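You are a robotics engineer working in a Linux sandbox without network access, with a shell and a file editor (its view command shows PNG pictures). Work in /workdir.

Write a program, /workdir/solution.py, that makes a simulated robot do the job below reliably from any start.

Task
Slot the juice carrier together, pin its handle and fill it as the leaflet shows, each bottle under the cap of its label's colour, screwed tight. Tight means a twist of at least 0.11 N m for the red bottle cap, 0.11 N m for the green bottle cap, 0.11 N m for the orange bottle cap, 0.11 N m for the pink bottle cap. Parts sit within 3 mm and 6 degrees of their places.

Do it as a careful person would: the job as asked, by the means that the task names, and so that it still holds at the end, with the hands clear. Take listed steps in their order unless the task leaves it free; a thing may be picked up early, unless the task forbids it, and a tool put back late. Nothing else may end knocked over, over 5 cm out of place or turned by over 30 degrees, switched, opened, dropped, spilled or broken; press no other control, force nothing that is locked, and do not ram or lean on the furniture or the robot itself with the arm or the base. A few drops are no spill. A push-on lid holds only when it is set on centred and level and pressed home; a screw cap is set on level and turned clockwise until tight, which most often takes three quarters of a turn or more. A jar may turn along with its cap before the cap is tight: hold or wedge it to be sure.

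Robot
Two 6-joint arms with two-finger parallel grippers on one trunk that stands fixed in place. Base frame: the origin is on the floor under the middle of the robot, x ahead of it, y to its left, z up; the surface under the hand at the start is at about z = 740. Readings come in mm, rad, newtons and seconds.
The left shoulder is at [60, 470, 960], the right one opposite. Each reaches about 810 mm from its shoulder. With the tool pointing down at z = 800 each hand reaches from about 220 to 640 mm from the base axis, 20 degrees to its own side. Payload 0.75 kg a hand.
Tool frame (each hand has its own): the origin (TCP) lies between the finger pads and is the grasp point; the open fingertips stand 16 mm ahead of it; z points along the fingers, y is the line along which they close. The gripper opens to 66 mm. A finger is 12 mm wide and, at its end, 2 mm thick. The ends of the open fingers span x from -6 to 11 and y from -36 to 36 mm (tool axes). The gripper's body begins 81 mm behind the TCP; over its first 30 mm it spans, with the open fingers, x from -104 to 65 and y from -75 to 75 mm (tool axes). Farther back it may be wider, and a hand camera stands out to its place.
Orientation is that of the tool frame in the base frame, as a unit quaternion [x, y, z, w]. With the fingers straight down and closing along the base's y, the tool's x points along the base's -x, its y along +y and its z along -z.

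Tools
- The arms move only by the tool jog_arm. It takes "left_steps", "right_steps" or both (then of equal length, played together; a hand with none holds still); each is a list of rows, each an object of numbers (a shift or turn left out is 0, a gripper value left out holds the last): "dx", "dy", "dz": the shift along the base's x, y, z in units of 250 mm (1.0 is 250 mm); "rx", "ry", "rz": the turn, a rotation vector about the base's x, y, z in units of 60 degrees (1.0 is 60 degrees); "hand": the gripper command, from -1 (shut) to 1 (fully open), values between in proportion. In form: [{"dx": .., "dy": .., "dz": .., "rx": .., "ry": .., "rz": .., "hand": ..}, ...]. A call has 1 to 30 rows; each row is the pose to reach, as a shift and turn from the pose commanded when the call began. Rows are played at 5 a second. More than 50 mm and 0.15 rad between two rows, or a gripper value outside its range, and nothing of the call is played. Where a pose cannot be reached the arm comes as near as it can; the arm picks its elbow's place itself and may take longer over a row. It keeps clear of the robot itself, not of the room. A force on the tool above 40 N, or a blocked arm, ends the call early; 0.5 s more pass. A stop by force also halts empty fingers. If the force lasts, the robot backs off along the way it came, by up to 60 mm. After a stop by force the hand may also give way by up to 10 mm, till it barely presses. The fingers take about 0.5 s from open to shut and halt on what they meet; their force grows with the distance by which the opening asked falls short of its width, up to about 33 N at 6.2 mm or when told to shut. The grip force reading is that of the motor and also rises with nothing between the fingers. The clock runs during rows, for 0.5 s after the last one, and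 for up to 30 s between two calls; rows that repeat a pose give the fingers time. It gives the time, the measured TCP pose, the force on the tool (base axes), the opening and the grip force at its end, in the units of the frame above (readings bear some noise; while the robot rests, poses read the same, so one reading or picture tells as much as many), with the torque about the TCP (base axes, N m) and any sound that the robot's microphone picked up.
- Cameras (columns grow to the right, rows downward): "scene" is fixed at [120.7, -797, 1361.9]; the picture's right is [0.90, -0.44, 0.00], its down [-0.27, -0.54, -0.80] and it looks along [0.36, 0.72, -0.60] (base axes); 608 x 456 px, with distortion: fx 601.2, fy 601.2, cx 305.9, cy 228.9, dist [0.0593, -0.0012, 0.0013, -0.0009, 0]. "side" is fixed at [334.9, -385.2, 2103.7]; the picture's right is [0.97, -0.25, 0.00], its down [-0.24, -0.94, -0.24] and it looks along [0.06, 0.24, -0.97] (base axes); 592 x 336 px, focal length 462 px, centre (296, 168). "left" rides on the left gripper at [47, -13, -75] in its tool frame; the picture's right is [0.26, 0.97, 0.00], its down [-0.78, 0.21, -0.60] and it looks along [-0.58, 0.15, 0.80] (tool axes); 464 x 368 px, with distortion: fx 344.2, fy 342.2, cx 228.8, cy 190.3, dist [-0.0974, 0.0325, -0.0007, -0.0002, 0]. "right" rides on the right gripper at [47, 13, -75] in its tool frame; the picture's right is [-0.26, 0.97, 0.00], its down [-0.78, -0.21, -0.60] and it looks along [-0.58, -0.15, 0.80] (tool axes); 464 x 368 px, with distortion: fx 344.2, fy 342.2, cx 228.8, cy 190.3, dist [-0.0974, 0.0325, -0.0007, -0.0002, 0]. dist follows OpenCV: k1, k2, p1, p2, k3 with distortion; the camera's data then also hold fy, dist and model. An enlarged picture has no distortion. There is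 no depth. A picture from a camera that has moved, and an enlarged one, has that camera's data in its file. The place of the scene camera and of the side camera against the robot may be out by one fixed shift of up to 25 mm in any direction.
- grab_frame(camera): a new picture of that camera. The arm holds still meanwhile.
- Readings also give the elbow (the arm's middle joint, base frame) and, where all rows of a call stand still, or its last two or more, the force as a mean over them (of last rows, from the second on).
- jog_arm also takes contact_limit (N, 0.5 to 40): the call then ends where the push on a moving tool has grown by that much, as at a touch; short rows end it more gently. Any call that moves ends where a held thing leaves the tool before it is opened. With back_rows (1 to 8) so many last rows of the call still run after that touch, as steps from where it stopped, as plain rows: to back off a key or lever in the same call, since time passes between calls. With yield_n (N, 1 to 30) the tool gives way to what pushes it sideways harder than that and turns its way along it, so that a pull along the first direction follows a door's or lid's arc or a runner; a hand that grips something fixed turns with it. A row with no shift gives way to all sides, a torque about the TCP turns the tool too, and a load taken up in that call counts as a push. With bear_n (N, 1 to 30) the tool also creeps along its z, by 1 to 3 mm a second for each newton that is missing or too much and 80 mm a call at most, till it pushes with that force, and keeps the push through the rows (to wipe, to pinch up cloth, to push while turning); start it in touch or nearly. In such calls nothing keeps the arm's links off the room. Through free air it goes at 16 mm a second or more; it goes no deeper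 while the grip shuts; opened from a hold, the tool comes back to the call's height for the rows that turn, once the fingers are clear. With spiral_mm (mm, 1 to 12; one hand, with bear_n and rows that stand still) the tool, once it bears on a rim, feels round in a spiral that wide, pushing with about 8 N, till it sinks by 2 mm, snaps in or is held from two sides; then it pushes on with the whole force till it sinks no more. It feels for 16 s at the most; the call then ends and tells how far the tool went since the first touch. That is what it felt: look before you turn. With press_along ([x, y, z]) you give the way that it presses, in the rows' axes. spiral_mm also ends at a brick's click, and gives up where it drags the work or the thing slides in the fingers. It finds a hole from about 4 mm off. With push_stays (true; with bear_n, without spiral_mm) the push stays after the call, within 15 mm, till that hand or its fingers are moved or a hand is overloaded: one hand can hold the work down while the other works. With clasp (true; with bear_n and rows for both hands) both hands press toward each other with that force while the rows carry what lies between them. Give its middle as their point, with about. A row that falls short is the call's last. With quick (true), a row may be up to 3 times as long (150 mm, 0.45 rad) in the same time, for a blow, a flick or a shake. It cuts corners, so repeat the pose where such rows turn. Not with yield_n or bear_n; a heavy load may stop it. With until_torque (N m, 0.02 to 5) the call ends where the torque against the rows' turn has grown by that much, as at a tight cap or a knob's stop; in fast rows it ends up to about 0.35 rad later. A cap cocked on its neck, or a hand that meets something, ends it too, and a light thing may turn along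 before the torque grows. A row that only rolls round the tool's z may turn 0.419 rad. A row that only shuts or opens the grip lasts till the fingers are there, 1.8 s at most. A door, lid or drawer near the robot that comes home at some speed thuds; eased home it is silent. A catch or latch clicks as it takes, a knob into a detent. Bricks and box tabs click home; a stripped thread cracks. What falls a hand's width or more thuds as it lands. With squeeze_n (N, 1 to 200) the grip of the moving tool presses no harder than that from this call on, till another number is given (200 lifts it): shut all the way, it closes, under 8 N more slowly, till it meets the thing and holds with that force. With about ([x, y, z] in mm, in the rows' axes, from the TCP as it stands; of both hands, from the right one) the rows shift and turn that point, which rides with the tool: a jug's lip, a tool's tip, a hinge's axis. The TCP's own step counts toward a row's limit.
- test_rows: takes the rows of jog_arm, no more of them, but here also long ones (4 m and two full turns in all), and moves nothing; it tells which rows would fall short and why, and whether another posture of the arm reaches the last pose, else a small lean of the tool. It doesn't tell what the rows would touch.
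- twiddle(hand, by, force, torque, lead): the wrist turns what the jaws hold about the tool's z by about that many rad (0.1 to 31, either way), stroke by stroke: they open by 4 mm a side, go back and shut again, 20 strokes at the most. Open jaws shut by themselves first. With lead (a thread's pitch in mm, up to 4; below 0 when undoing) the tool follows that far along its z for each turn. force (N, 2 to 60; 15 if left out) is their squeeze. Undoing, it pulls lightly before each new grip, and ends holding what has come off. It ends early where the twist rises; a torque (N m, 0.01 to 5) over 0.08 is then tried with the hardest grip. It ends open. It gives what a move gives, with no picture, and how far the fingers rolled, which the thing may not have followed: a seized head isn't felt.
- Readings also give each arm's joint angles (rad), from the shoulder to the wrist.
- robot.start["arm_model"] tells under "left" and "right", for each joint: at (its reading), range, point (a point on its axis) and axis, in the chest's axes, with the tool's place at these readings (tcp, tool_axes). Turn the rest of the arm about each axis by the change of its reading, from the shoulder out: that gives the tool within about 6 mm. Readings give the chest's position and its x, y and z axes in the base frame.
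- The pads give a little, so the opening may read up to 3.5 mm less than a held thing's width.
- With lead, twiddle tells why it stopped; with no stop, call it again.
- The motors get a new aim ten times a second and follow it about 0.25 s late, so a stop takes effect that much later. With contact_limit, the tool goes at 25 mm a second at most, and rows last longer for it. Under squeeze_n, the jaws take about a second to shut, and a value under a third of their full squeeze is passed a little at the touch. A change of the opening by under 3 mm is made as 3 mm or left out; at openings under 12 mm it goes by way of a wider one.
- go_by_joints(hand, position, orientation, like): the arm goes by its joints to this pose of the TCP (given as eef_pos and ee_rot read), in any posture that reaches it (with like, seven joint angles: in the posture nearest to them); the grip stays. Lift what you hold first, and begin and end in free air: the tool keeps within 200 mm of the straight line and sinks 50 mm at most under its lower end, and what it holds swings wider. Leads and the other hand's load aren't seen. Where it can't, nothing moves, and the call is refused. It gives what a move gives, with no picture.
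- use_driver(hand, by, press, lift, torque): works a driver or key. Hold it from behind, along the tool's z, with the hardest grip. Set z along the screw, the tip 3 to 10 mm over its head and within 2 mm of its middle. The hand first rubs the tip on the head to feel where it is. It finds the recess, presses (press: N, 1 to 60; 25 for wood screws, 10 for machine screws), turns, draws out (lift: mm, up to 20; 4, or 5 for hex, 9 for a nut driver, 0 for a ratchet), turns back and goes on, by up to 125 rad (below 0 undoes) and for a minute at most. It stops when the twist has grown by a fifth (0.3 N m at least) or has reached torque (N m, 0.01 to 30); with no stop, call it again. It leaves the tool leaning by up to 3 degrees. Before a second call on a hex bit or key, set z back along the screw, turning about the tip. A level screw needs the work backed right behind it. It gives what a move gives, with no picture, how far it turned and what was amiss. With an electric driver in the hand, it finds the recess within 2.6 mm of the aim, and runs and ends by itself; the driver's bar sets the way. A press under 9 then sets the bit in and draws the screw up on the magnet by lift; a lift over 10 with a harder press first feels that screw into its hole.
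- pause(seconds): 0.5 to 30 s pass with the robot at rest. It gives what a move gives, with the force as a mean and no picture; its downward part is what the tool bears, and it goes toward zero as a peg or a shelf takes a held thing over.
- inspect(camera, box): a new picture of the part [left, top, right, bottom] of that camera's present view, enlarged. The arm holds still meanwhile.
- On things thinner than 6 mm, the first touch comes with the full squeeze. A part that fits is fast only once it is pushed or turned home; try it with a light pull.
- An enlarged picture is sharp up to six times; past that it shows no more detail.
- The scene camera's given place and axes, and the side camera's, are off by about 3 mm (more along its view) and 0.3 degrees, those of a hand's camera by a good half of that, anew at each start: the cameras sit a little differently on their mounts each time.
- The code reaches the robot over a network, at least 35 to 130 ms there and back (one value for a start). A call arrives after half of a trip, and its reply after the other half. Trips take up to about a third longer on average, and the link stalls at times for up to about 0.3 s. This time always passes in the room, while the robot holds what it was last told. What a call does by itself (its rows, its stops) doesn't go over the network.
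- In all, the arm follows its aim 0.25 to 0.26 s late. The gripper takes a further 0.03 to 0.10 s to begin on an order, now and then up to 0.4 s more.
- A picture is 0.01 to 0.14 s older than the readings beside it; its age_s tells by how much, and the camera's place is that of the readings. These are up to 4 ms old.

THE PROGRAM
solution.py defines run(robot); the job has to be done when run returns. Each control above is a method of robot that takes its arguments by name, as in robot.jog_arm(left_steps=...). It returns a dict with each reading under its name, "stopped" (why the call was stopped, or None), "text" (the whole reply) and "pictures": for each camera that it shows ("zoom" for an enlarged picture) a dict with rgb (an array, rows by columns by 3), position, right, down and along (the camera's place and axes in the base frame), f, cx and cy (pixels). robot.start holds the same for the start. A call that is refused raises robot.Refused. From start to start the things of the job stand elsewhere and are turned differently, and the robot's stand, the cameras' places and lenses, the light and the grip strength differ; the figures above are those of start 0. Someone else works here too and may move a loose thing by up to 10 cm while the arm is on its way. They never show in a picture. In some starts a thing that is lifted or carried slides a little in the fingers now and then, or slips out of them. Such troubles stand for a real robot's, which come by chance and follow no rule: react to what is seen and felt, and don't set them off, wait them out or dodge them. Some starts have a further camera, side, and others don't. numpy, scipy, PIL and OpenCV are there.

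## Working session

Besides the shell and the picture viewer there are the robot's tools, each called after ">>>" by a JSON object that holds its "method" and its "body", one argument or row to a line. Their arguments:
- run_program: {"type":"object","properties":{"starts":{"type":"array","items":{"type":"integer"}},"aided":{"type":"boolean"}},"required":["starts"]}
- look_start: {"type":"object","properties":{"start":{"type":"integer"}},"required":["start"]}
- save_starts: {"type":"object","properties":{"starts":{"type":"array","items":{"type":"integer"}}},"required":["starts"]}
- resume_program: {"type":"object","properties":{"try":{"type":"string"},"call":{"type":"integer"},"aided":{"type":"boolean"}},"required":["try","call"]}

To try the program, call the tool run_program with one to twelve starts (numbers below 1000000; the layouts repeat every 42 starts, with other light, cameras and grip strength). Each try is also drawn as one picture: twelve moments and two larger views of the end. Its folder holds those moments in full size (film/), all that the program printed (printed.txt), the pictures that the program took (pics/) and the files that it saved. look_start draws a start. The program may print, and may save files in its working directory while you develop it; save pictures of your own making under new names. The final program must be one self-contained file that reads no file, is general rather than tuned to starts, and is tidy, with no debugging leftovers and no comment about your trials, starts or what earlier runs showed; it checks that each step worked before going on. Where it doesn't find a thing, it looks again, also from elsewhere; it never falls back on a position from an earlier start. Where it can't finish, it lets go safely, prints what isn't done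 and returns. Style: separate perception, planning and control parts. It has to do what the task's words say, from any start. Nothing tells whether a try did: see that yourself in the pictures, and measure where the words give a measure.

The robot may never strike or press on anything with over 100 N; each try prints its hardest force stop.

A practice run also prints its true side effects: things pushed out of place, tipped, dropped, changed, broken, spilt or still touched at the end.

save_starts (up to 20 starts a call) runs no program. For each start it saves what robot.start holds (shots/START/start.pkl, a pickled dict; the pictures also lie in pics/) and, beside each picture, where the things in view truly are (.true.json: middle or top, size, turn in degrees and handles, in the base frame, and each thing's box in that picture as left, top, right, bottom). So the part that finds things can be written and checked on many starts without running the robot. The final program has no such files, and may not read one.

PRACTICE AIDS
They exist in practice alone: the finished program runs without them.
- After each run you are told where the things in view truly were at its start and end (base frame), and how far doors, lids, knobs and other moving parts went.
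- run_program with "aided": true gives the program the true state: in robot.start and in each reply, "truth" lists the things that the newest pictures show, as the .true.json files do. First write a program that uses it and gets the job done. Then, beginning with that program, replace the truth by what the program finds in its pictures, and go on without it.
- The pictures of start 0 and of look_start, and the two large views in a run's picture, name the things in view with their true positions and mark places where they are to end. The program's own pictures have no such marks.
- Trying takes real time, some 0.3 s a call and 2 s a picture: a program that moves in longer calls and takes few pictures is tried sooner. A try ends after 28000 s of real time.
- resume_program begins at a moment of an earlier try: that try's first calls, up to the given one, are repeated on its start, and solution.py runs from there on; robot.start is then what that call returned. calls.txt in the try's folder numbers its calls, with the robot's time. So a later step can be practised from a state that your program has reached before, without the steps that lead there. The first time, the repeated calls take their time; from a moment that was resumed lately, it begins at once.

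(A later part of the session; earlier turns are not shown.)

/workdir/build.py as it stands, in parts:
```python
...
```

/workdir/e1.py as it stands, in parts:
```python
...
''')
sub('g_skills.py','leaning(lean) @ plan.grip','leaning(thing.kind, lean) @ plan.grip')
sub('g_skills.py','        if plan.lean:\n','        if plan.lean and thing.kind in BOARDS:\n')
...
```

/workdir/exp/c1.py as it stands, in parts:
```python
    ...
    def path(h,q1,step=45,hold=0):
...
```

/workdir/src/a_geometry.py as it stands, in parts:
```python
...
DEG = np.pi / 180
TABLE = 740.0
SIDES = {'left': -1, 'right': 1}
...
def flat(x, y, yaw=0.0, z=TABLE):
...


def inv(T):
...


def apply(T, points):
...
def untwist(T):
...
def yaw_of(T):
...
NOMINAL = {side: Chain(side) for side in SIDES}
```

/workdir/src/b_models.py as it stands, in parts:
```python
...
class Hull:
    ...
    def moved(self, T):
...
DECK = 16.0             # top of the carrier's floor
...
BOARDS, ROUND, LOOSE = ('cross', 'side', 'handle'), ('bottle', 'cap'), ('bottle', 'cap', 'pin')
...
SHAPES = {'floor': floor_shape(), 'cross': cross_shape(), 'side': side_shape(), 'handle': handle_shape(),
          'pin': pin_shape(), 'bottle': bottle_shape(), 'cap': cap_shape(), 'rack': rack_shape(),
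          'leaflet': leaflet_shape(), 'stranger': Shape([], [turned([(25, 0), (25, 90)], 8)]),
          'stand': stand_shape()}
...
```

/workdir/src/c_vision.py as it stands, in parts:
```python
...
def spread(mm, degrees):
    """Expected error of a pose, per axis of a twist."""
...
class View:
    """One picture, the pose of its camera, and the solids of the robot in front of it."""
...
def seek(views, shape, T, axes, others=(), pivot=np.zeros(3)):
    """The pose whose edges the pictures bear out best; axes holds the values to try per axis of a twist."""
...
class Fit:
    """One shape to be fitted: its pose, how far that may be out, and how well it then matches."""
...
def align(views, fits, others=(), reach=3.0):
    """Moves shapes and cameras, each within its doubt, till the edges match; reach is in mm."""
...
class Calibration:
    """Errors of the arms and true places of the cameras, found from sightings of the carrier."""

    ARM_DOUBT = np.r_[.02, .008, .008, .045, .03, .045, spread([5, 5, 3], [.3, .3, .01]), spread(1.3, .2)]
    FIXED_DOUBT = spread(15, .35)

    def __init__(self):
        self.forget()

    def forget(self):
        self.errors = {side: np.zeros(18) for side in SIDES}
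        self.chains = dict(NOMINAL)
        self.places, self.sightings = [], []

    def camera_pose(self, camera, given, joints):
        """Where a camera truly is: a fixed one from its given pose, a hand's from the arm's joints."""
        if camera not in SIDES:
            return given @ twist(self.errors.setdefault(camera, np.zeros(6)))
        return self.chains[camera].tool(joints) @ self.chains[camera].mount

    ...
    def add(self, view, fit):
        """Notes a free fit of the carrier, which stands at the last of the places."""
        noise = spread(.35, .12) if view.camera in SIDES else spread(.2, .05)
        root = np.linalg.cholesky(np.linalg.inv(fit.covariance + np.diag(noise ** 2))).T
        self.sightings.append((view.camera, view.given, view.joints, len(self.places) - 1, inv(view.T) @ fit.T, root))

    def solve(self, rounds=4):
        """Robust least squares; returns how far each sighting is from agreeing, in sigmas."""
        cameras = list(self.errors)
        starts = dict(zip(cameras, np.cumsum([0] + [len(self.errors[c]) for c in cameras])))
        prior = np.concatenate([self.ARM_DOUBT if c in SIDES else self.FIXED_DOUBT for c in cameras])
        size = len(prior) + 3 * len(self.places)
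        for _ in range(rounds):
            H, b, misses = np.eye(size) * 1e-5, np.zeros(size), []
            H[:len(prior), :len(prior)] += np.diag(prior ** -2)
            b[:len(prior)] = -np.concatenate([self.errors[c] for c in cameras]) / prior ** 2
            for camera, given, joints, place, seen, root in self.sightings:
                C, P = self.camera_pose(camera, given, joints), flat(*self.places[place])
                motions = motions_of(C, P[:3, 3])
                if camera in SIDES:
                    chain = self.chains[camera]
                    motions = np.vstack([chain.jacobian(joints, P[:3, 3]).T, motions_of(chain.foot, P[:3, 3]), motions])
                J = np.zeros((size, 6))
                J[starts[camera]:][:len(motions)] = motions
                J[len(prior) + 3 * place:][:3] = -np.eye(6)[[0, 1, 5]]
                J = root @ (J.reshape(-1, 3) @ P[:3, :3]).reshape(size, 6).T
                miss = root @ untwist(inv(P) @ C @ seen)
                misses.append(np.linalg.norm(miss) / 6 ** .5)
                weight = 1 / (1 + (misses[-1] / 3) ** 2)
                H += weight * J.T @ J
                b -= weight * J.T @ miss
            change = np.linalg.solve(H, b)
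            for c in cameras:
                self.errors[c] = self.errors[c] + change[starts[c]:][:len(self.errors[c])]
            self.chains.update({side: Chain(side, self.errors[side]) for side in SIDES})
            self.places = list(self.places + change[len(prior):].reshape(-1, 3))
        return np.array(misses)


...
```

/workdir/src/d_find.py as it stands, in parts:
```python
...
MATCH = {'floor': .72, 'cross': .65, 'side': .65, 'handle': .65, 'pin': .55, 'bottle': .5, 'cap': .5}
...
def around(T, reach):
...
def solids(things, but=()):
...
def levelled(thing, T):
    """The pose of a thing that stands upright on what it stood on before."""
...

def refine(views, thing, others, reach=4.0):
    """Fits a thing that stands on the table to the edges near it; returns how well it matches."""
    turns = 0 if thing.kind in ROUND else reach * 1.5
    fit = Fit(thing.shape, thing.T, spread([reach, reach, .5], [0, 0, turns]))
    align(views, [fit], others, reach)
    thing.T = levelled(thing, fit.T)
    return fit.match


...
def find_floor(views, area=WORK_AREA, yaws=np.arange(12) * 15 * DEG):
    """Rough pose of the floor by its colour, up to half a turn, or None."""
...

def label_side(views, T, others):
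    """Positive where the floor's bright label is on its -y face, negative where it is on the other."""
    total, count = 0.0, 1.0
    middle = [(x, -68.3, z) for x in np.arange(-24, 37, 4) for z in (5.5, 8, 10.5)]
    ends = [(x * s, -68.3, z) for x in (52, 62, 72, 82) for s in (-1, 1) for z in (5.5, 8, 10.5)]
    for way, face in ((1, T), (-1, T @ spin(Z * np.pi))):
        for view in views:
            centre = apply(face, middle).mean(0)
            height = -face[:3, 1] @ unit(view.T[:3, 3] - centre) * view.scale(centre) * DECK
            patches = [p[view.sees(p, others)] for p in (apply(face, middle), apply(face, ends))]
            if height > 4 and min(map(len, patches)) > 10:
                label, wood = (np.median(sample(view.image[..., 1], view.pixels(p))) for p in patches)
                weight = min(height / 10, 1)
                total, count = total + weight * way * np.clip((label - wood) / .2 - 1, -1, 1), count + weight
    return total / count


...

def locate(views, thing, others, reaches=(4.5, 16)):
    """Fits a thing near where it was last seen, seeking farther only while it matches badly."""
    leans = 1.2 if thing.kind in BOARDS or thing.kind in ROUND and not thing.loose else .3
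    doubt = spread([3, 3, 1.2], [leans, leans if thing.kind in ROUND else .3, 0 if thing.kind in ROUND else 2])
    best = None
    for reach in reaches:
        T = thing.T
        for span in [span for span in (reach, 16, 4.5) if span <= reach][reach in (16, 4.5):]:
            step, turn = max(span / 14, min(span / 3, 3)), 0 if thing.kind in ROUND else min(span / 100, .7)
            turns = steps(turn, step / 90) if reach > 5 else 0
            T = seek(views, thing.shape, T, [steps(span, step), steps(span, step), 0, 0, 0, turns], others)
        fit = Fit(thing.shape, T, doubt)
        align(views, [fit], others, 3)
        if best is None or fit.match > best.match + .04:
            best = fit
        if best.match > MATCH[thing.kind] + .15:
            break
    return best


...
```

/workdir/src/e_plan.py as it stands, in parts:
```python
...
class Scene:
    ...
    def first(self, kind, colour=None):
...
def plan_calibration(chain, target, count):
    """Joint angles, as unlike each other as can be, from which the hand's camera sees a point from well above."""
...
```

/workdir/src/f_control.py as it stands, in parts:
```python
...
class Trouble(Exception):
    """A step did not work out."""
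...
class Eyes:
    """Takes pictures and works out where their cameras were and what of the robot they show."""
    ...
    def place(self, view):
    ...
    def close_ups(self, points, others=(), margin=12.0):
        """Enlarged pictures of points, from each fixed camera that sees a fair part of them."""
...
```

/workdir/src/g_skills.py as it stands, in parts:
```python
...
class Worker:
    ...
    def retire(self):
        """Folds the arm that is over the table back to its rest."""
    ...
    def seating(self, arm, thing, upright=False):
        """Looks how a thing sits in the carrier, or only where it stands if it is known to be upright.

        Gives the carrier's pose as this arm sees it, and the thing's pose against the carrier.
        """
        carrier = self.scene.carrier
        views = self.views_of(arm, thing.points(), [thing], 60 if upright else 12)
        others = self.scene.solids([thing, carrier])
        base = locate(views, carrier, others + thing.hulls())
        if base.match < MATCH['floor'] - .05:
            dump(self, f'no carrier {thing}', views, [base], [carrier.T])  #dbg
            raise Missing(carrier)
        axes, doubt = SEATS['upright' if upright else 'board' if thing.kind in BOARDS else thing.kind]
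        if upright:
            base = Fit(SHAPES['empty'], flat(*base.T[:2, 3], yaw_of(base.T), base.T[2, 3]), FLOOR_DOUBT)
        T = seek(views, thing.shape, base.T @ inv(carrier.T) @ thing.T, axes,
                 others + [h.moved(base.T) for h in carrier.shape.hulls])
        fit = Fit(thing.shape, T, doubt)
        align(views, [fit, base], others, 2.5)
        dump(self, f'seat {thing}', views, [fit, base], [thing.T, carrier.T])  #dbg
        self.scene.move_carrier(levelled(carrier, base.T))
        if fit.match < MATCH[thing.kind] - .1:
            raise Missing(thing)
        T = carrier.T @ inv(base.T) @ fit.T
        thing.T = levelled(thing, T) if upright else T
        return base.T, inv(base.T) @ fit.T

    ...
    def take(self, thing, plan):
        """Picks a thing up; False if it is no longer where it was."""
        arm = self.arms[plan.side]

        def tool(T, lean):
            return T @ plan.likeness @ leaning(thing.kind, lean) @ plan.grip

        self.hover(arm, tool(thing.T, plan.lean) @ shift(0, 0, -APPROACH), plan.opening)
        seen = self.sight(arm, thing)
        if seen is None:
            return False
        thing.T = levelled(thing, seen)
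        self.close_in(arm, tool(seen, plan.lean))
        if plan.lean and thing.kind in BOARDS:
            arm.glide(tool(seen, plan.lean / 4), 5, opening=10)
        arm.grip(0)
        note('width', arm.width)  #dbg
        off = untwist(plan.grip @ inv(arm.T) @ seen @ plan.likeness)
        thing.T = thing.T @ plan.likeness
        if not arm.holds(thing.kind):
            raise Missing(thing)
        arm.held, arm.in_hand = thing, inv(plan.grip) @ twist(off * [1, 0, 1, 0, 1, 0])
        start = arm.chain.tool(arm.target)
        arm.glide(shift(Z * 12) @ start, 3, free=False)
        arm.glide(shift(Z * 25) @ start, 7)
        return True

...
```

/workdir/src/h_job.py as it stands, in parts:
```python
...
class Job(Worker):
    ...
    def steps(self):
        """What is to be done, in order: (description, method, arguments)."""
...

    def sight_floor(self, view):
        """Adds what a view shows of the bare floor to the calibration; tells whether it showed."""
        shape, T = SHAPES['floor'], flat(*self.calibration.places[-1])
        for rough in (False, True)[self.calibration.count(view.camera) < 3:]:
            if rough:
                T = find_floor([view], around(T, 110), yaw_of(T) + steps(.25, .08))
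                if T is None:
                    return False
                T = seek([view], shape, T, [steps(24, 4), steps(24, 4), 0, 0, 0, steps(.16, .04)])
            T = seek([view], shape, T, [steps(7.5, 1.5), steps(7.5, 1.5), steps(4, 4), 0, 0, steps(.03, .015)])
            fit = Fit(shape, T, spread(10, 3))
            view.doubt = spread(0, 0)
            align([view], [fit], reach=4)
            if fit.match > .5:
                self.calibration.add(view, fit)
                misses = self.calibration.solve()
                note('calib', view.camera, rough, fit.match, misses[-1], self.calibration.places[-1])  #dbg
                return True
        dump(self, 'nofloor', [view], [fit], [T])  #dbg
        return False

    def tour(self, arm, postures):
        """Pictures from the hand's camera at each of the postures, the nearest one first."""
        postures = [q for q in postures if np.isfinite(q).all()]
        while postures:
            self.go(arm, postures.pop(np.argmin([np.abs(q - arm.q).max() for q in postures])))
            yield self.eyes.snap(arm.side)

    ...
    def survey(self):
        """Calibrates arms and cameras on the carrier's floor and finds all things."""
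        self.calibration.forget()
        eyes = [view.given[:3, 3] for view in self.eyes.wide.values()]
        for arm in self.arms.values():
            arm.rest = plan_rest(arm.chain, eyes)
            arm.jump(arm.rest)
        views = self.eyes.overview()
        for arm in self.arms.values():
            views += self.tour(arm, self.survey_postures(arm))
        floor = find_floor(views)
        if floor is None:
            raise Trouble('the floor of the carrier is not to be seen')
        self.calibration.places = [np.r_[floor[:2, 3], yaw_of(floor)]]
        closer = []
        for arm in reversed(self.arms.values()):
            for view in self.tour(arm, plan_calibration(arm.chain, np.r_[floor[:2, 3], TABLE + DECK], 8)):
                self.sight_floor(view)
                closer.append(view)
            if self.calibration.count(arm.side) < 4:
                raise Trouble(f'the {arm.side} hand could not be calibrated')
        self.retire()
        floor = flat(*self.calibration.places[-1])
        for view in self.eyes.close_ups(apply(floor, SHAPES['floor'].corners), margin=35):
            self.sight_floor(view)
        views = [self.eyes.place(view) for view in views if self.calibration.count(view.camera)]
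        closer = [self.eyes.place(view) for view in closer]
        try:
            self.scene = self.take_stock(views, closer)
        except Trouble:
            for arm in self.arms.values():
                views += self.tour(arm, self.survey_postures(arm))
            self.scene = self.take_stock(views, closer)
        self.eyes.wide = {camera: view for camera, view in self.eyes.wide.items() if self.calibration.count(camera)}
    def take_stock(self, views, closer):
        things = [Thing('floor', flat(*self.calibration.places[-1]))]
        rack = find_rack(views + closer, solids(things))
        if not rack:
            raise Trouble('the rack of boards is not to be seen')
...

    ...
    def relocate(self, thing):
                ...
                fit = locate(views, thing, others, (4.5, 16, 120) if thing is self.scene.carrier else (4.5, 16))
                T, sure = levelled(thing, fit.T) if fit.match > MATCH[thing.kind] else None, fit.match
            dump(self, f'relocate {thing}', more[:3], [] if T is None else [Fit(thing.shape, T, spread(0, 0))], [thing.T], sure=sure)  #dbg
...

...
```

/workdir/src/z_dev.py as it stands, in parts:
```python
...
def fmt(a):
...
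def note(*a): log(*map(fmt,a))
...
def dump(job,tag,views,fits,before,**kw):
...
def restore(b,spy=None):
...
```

View /workdir/v/a.png

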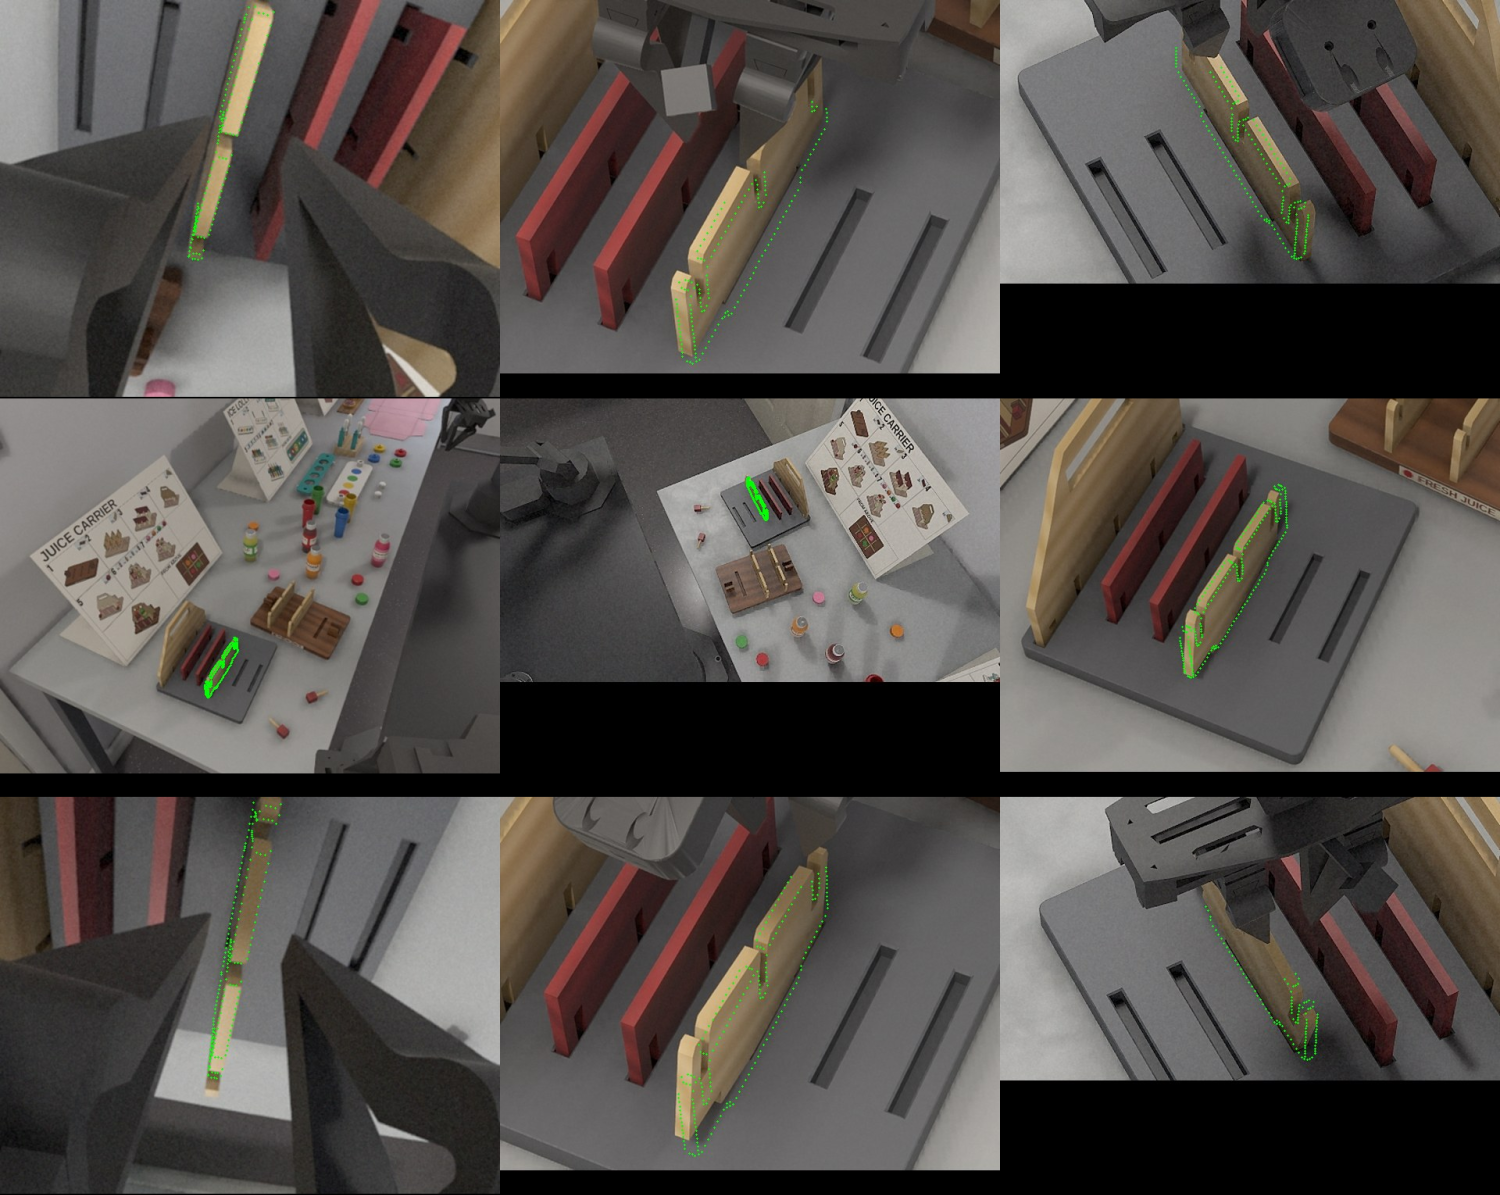

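```bash
cd /workdir && python - <<'E'
import sys;sys.path[:0]=['/workdir'];from ed import *
sub('d_find.py','def label_side(views, T, others):','''def fit_floor(view, T):
    """The bare floor, near a pose, as one picture shows it to a camera that may be well out; or None."""
    shape, fits = SHAPES['floor'], []
    view.doubt = spread(0, 0)
    for rough in (False, True):
        if rough:
            T = find_floor([view], around(T, 110), yaw_of(T) + steps(.25, .08))
            if T is None:
                break
            T = seek([view], shape, T, [steps(24, 4), steps(24, 4), 0, 0, 0, steps(.16, .04)])
        near = T
        for lean in (0, steps(.08, .04)):
            near = seek([view], shape, near, [steps(7.5, 1.5), steps(7.5, 1.5), steps(4, 4), 0, 0, steps(.03, .015)])
            near = seek([view], shape, near, [steps(4.5, 1.5), steps(4.5, 1.5), steps(8, 4), lean, lean, 0])
            fits.append(Fit(shape, near, spread(10, 3)))
            align([view], fits[-1:], reach=4)
            if fits[-1].match > .92:
                return fits[-1]
    return max((fit for fit in fits if fit.match > .6), key=lambda fit: fit.match, default=None)


def label_side(views, T, others):''')
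cut('c_vision.py',"    def __init__(self):\n        self.forget()","    def camera_pose",'''    def __init__(self):
        self.reset()

    def reset(self):
        self.errors = {side: np.zeros(18) for side in SIDES}
        self.chains = dict(NOMINAL)
        self.place, self.sightings = None, []       # the floor's x, y and yaw

    def forget(self, camera):
        self.sightings = [sighting for sighting in self.sightings if sighting[0] != camera]

''')
sub('c_vision.py','"""Notes a free fit of the carrier, which stands at the last of the places."""','"""Notes a free fit of the floor."""')
sub('c_vision.py',"view.joints, len(self.places) - 1, inv(view.T) @ fit.T, root))","view.joints, inv(view.T) @ fit.T, root))")
sub('c_vision.py',"size = len(prior) + 3 * len(self.places)","size = len(prior) + 3")
sub('c_vision.py',"for camera, given, joints, place, seen, root in","for camera, given, joints, seen, root in")
sub('c_vision.py',"flat(*self.places[place])","flat(*self.place)")
sub('c_vision.py',"J[len(prior) + 3 * place:][:3] =","J[-3:] =")
sub('c_vision.py',"            self.places = list(self.places + change[len(prior):].reshape(-1, 3))","            self.place = self.place + change[-3:]")
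sub('c_vision.py',"found from sightings of the carrier.","found from sightings of the carrier's floor.")
cut('h_job.py',"    def sight_floor(self, view):","    def tour(",'''    def sight_floor(self, views):
        """Adds what some views show of the bare floor to the calibration; gives how many of them agree."""
        count = len(self.calibration.sightings)
        for view in views:
            fit = fit_floor(self.eyes.place(view), flat(*self.calibration.place))
            note('calib', view.camera, fit and fit.match)  #dbg
            if fit:
                self.calibration.add(view, fit)
        misses = self.calibration.solve()[count:]
        note('misses', misses, self.calibration.place)  #dbg
        return np.sum(misses < 3)

    def calibrate(self, arm):
        """Looks at the floor from many sides, and reads those pictures again once the arm's errors are known."""
        views = []
        for view in self.tour(arm, plan_calibration(arm.chain, np.r_[self.calibration.place[:2], TABLE + DECK], 8)):
            self.sight_floor([view])
            views.append(view)
        for _ in range(4):
            self.calibration.forget(arm.side)
            agreeing = self.sight_floor(views)
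            if agreeing == len(views):
                break
        if agreeing < 5:
            raise Trouble(f'the {arm.side} hand could not be calibrated')
        return views

''')
sub('h_job.py',"self.calibration.forget()","self.calibration.reset()")
cut('h_job.py',"        self.calibration.places = [np.r_","        views = [self.eyes.place(view) for view in views if",'''        self.calibration.place = np.r_[floor[:2, 3], yaw_of(floor)]
        closer = self.calibrate(self.arms['right']) + self.calibrate(self.arms['left'])
        self.retire()
        self.sight_floor(self.eyes.close_ups(apply(flat(*self.calibration.place), SHAPES['floor'].corners), margin=35))
''')
sub('h_job.py',"flat(*self.calibration.places[-1]))]","flat(*self.calibration.place))]")
E
grep -n "places\[-1\]" src/*.py
cat > t18.py <<'E'
import sys,re,json,glob,os,pickle;sys.path[:0]=['/workdir/src']
import z_dev,builtins
from z_dev import *
builtins.note=lambda *a:print(*map(fmt,a),end='\n' if a[0]=='misses' and len(a[1])>1 else ' ') if a[0]=='calib' or len(a[1])>1 else print(a[1],end=' ')
builtins.dump=lambda *a,**k:None
def load(f,cam):
    p=json.load(open(f));p['rgb']=cv2.imread(f[:-4]+'png')[:,:,::-1];v=View(p,cam);v.joints=NOMINAL[cam].solve(v.given@inv(NOMINAL[cam].mount));v.posture={cam:(v.joints,66)};return v
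class J(Job):
    def __init__(s): s.calibration=Calibration();s.eyes=Eyes.__new__(Eyes);s.eyes.calibration=s.calibration
    def tour(s,arm,postures): return s.views[arm.side]
for run in sys.argv[1:]:
    d='runs/'+run;fs=sorted([f for f in glob.glob(d+'/pics/*.json') if not os.path.basename(f).startswith('000_')],key=lambda f:int(os.path.basename(f).split('_')[0]))
    fs=[f for f in fs if 'zoom' not in f and 'scene' not in f and 'side' not in f][:25];j=J()
    j.views={'right':[load(f,'right') for f in fs[9:17]],'left':[load(f,'left') for f in fs[17:25]]}
    floor=find_floor([j.eyes.place(load(f,f.split('_')[-1][:-5])) for f in fs[:9]]);j.calibration.place=np.r_[floor[:2,3],yaw_of(floor)];print(run,j.calibration.place);t=time.time()
    for side in ('right','left'): j.calibrate(types.SimpleNamespace(side=side,chain=NOMINAL[side]));print(side,j.calibration.errors[side][:6]/DEG)
    print('%.0f s'%(time.time()-t))
E
python t18.py 030_start1 029_start1 030_start31 029_start21 030_start2 | sed 's/calib [a-z]* //g'
```

```text
030_start1 [550.  30.   0.]
0.98 [0.1] 0.98 [0.4] 0.96 [0.3] 0.95 [1.1] 0.97 [1.3] 0.97 [0.7] 0.97 [0.8] 0.94 [1.] 0.99 0.97 0.96 0.94 0.97 0.97 0.97 0.94 misses [0.9 0.6 0.2 1.6 1.2 0.9 0.5 1. ] [566.2  13.6  -0.1]
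right [-0.  -0.4  0.  -2.9  1.4  0.3]
0.83 [3.3] 0.85 [33.2] 0.99 [32.8] 0.98 [1.6] 0.96 [0.5] 0.97 [0.3] 0.95 [0.8] 0.96 [1.] 0.98 0.98 0.99 0.98 0.96 0.96 0.94 0.96 misses [0.8 0.6 1.4 0.6 0.6 1.2 0.6 1. ] [559.9  24.5  -0.1]
left [ 1.4  0.   0.4 -4.4  0.9 -2.3]
5 s
029_start1 [550.  30.   0.]
0.98 [0.1] 0.98 [0.3] 0.98 [0.4] 0.95 [1.] 0.96 [1.] 0.96 [0.6] 0.98 [0.9] 0.96 [1.1] 0.97 0.98 0.99 0.95 0.96 0.96 0.98 0.96 misses [0.9 0.5 0.3 0.8 0.8 1.  0.6 1. ] [566.4  13.7  -0.1]
right [ 0.  -0.5  0.  -2.9  1.4  0.2]
0.97 [0.2] 0.99 [0.3] 0.96 [0.9] 0.98 [0.4] 0.94 [0.5] 0.96 [0.8] 0.95 [0.9] 0.95 [1.1] 0.97 0.99 0.96 0.98 0.95 0.96 0.95 0.95 misses [1.  0.5 1.4 0.6 0.5 1.5 0.6 1.1] [560.6  24.5  -0.1]
left [ 1.3  0.   0.3 -4.4  1.  -2.3]
4 s
030_start31 [ 480.  -110.     1.6]
0.95 [0.3] 0.97 [0.2] 0.95 [0.2] 0.96 [0.8] 0.97 [1.] 0.97 [0.6] 0.97 [1.2] 0.93 [0.9] 0.96 0.97 0.94 0.96 0.97 0.97 0.97 0.93 misses [0.9 0.8 0.5 1.  1.2 0.9 1.4 0.9] [488.4 -88.8   1.5]
right [-0.  -0.4 -0.2  2.7 -2.1  2.8]
0.99 [0.1] 0.99 [0.3] 0.99 [0.4] 0.98 [0.4] 0.99 [0.6] 0.98 [0.3] 0.97 [0.3] 0.97 [0.6] 0.99 0.99 0.99 0.98 1.00 0.98 0.97 0.97 misses [0.3 0.3 0.5 0.4 0.6 0.4 0.2 0.6] [490.2 -93.2   1.5]
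left [-0.1 -0.   0.5 -0.2 -2.1  0.4]
4 s
029_start21 [ 370.  -100.     1.6]
0.98 [0.1] 0.96 [0.3] 0.91 [1.] 0.88 [1.9] 0.93 [0.9] 0.97 [0.5] 1.00 [0.7] 0.94 [0.5] 0.98 0.96 0.91 0.89 0.94 0.97 1.00 0.94 misses [0.9 0.7 1.3 2.3 1.  0.5 0.5 0.7] [ 395.7 -109.4    1.5]
right [ 0.  -0.2  0.2 -2.6  0.3  1.1]
0.98 [0.2] 0.97 [0.7] 0.94 [0.4] 0.98 [0.8] 0.97 [0.5] 0.97 [0.7] 0.97 [0.6] 0.97 [0.3] 0.98 0.97 0.94 0.99 0.97 0.97 0.98 0.97 misses [0.4 1.3 1.  0.7 0.4 0.5 0.6 0.3] [ 392.3 -102.9    1.5]
left [ 1.6 -0.1 -0.2 -4.4 -0.5  4.8]
5 s
030_start2 [470.  100.    1.6]
0.98 [0.1] 0.99 [0.2] 0.95 [1.2] 0.99 [0.4] 0.99 [0.4] 0.98 [0.4] 0.97 [0.4] 0.98 [0.4] 0.99 0.99 0.95 0.99 0.99 0.98 0.97 0.98 misses [0.9 0.7 1.2 0.5 0.3 0.3 0.5 0.4] [463.9 111.6   1.5]
right [-0.  -0.3  0.3  2.1  0.9  3.8]
0.98 [0.2] 0.99 [0.2] 1.00 [0.4] 0.98 [0.4] 0.96 [0.4] 1.00 [0.4] 0.99 [0.7] 0.99 [1.2] 0.97 0.99 1.00 0.98 0.96 1.00 0.99 0.99 misses [0.3 0.3 0.4 0.5 0.5 0.5 0.7 1.2] [469.7 106.    1.5]
left [-0.2 -0.   0.2  0.6  0.9 -1.7]
3 s
```

```bash
cd /workdir && python - <<'E'
import sys;sys.path[:0]=['/workdir'];from ed import *
cut('g_skills.py',"        T = seek(views, thing.shape, base.T @ inv(carrier.T) @ thing.T, axes,","        dump(self, f'seat {thing}'",'''
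        def fitted(T):
            pair = [Fit(thing.shape, T, doubt), copy.copy(base)]
            align(views, pair, others, 2.5)
            return pair

        expected = base.T @ (thing.bound_for if thing.kind in BOARDS else inv(carrier.T) @ thing.T)
        sought = seek(views, thing.shape, expected, axes, others + [h.moved(base.T) for h in carrier.shape.hulls])
        fit, base = max(map(fitted, [sought, expected][:1 + (thing.kind in BOARDS)]), key=lambda pair: pair[0].match)
''')
sub('g_skills.py',"        thing.T = levelled(thing, seen)\n        self.close_in","        thing.T = resting(thing, seen)\n        self.close_in")
sub('d_find.py','def refine(views, thing, others, reach=4.0):','''def resting(thing, T):
    """The pose of a thing that was seen at rest; only a board can rest askew."""
    return T if thing.kind in BOARDS else levelled(thing, T)


def refine(views, thing, others, reach=4.0):''')
sub('h_job.py',"T, sure = levelled(thing, fit.T) if","T, sure = resting(thing, fit.T) if")
sub('d_find.py','''        if best.match > MATCH[thing.kind] + .15:
            break
    return best
''','''        if best.match > MATCH[thing.kind] + .2:
            return best
    return max(best, find_askew(views, thing, others), key=lambda fit: fit.match) if thing.kind in BOARDS else best
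''')
sub('d_find.py','def locate(views, thing, others, reaches','''def find_askew(views, board, others):
    """Fits a board that has fallen back into the rack and stands higher at one end, or leans."""
    T = seek(views, board.shape, board.T, [steps(36, 4), steps(4, 4), steps(6, 3) + 4, steps(.2, .1), steps(.24, .06), 0],
             others)
    T = seek(views, board.shape, T, [steps(4, 2), steps(2, 2), steps(4, 2), steps(.08, .04), steps(.04, .02),
                                     steps(.03, .03)], others)
    fit = Fit(board.shape, T, spread(2.5, 2))
    align(views, [fit], others, 3)
    return fit


def locate(views, thing, others, reaches''')
sub('d_find.py',"if best.match > MATCH[thing.kind] + .2:","if best.match > MATCH[thing.kind] + (.2 if thing.kind in BOARDS else .15):")
E
cat > t19.py <<'E'
import sys,re,json,glob,os,pickle;sys.path[:0]=['/workdir/src']
from z_dev import *
def pics(run):
    d='runs/'+run;nums=[int(l.split()[0]) for l in open(d+'/calls.txt') if l.split()[-1] in('grab_frame','inspect')]
    fs=sorted([f for f in glob.glob(d+'/pics/*.json') if not os.path.basename(f).startswith('000_') and 'true' not in f],key=lambda f:int(os.path.basename(f).split('_')[0]));return dict(zip(nums,fs))
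def views_at(job,P,c,cams,width=30):
    views=[];post={s:(a.rest,66) for s,a in job.arms.items()}
    for k,cam in enumerate(cams):
        f=P[c-len(cams)+1+k];p=json.load(open(f));p['rgb']=cv2.imread(f[:-4]+'png')[:,:,::-1];v=View(p,cam)
        if cam in SIDES: v.joints=NOMINAL[cam].solve(v.given@inv(NOMINAL[cam].mount));post[cam]=(v.joints,width)
        v.posture=post;views.append(job.eyes.place(v))
    return views
if __name__=='__main__':
    job=restore(open('runs/030_start1/ck04.bin','rb').read())[0];P=pics('030_start1');b=job.scene.first('cross');others=job.scene.solids([b])
    v=views_at(job,P,460,['scene','side','scene','side']);t=time.time();f=locate(v,b,others);print(f.match,fmt(untwist(inv(b.T)@f.T)),time.time()-t)
    os.chdir('v');dump(job,'x',v[2:],[f],[b.T])
E
python t19.py
```

```text
0.9529262086513995 [-31.8 -0.2 7.3 | -0.0 12.2 0.2] 1.3867645263671875
```

View /workdir/v/d001.jpg

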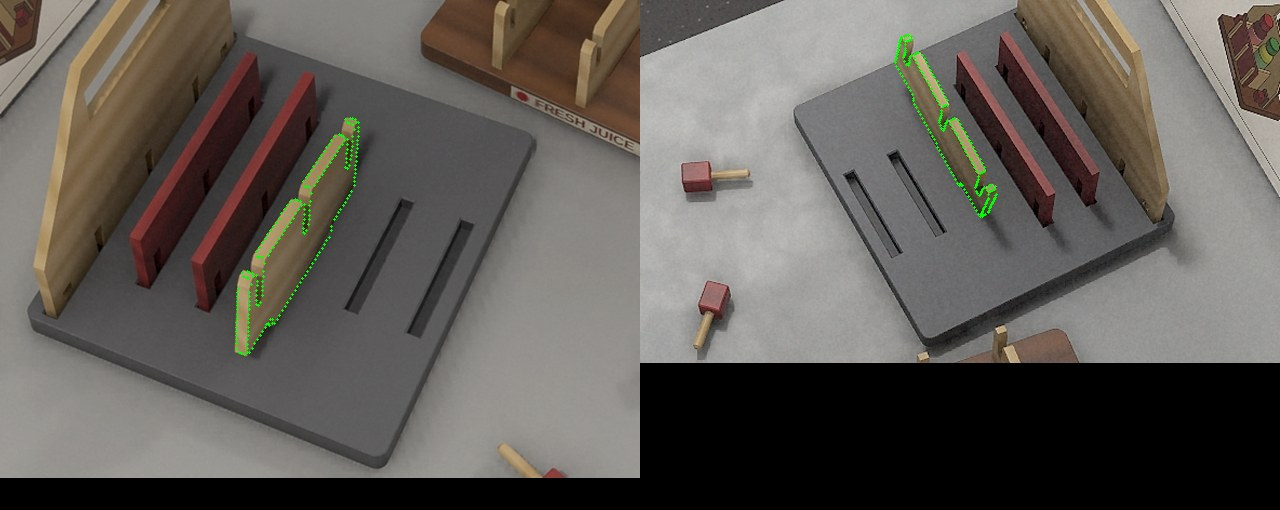

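```bash
cd /workdir && ls && wc -l src/*.py && python build.py dev && python -c "import ast;ast.parse(open('solution.py').read());print('ok')"
```

```text
build.py
cal12.pkl
dbg.py
e1.py
ed.py
exp
lay.py
lay2.py
ld.py
mont.py
old
out.sh
pics
runs
shots
show.py
solution.py
src
start0
t1.py
t10.py
t11.py
t12.py
t13.py
t14.py
t15.py
t16.py
t17.py
t18.py
t19.py
t2.py
t3.py
t4.py
t5.py
t6.py
t7.py
t8.py
t9.py
v
x_nudge.py
   196 src/a_geometry.py
   312 src/b_models.py
   326 src/c_vision.py
   280 src/d_find.py
   671 src/e_plan.py
   246 src/f_control.py
   516 src/g_skills.py
   458 src/h_job.py
    96 src/z_dev.py
  3101 total
ok
```

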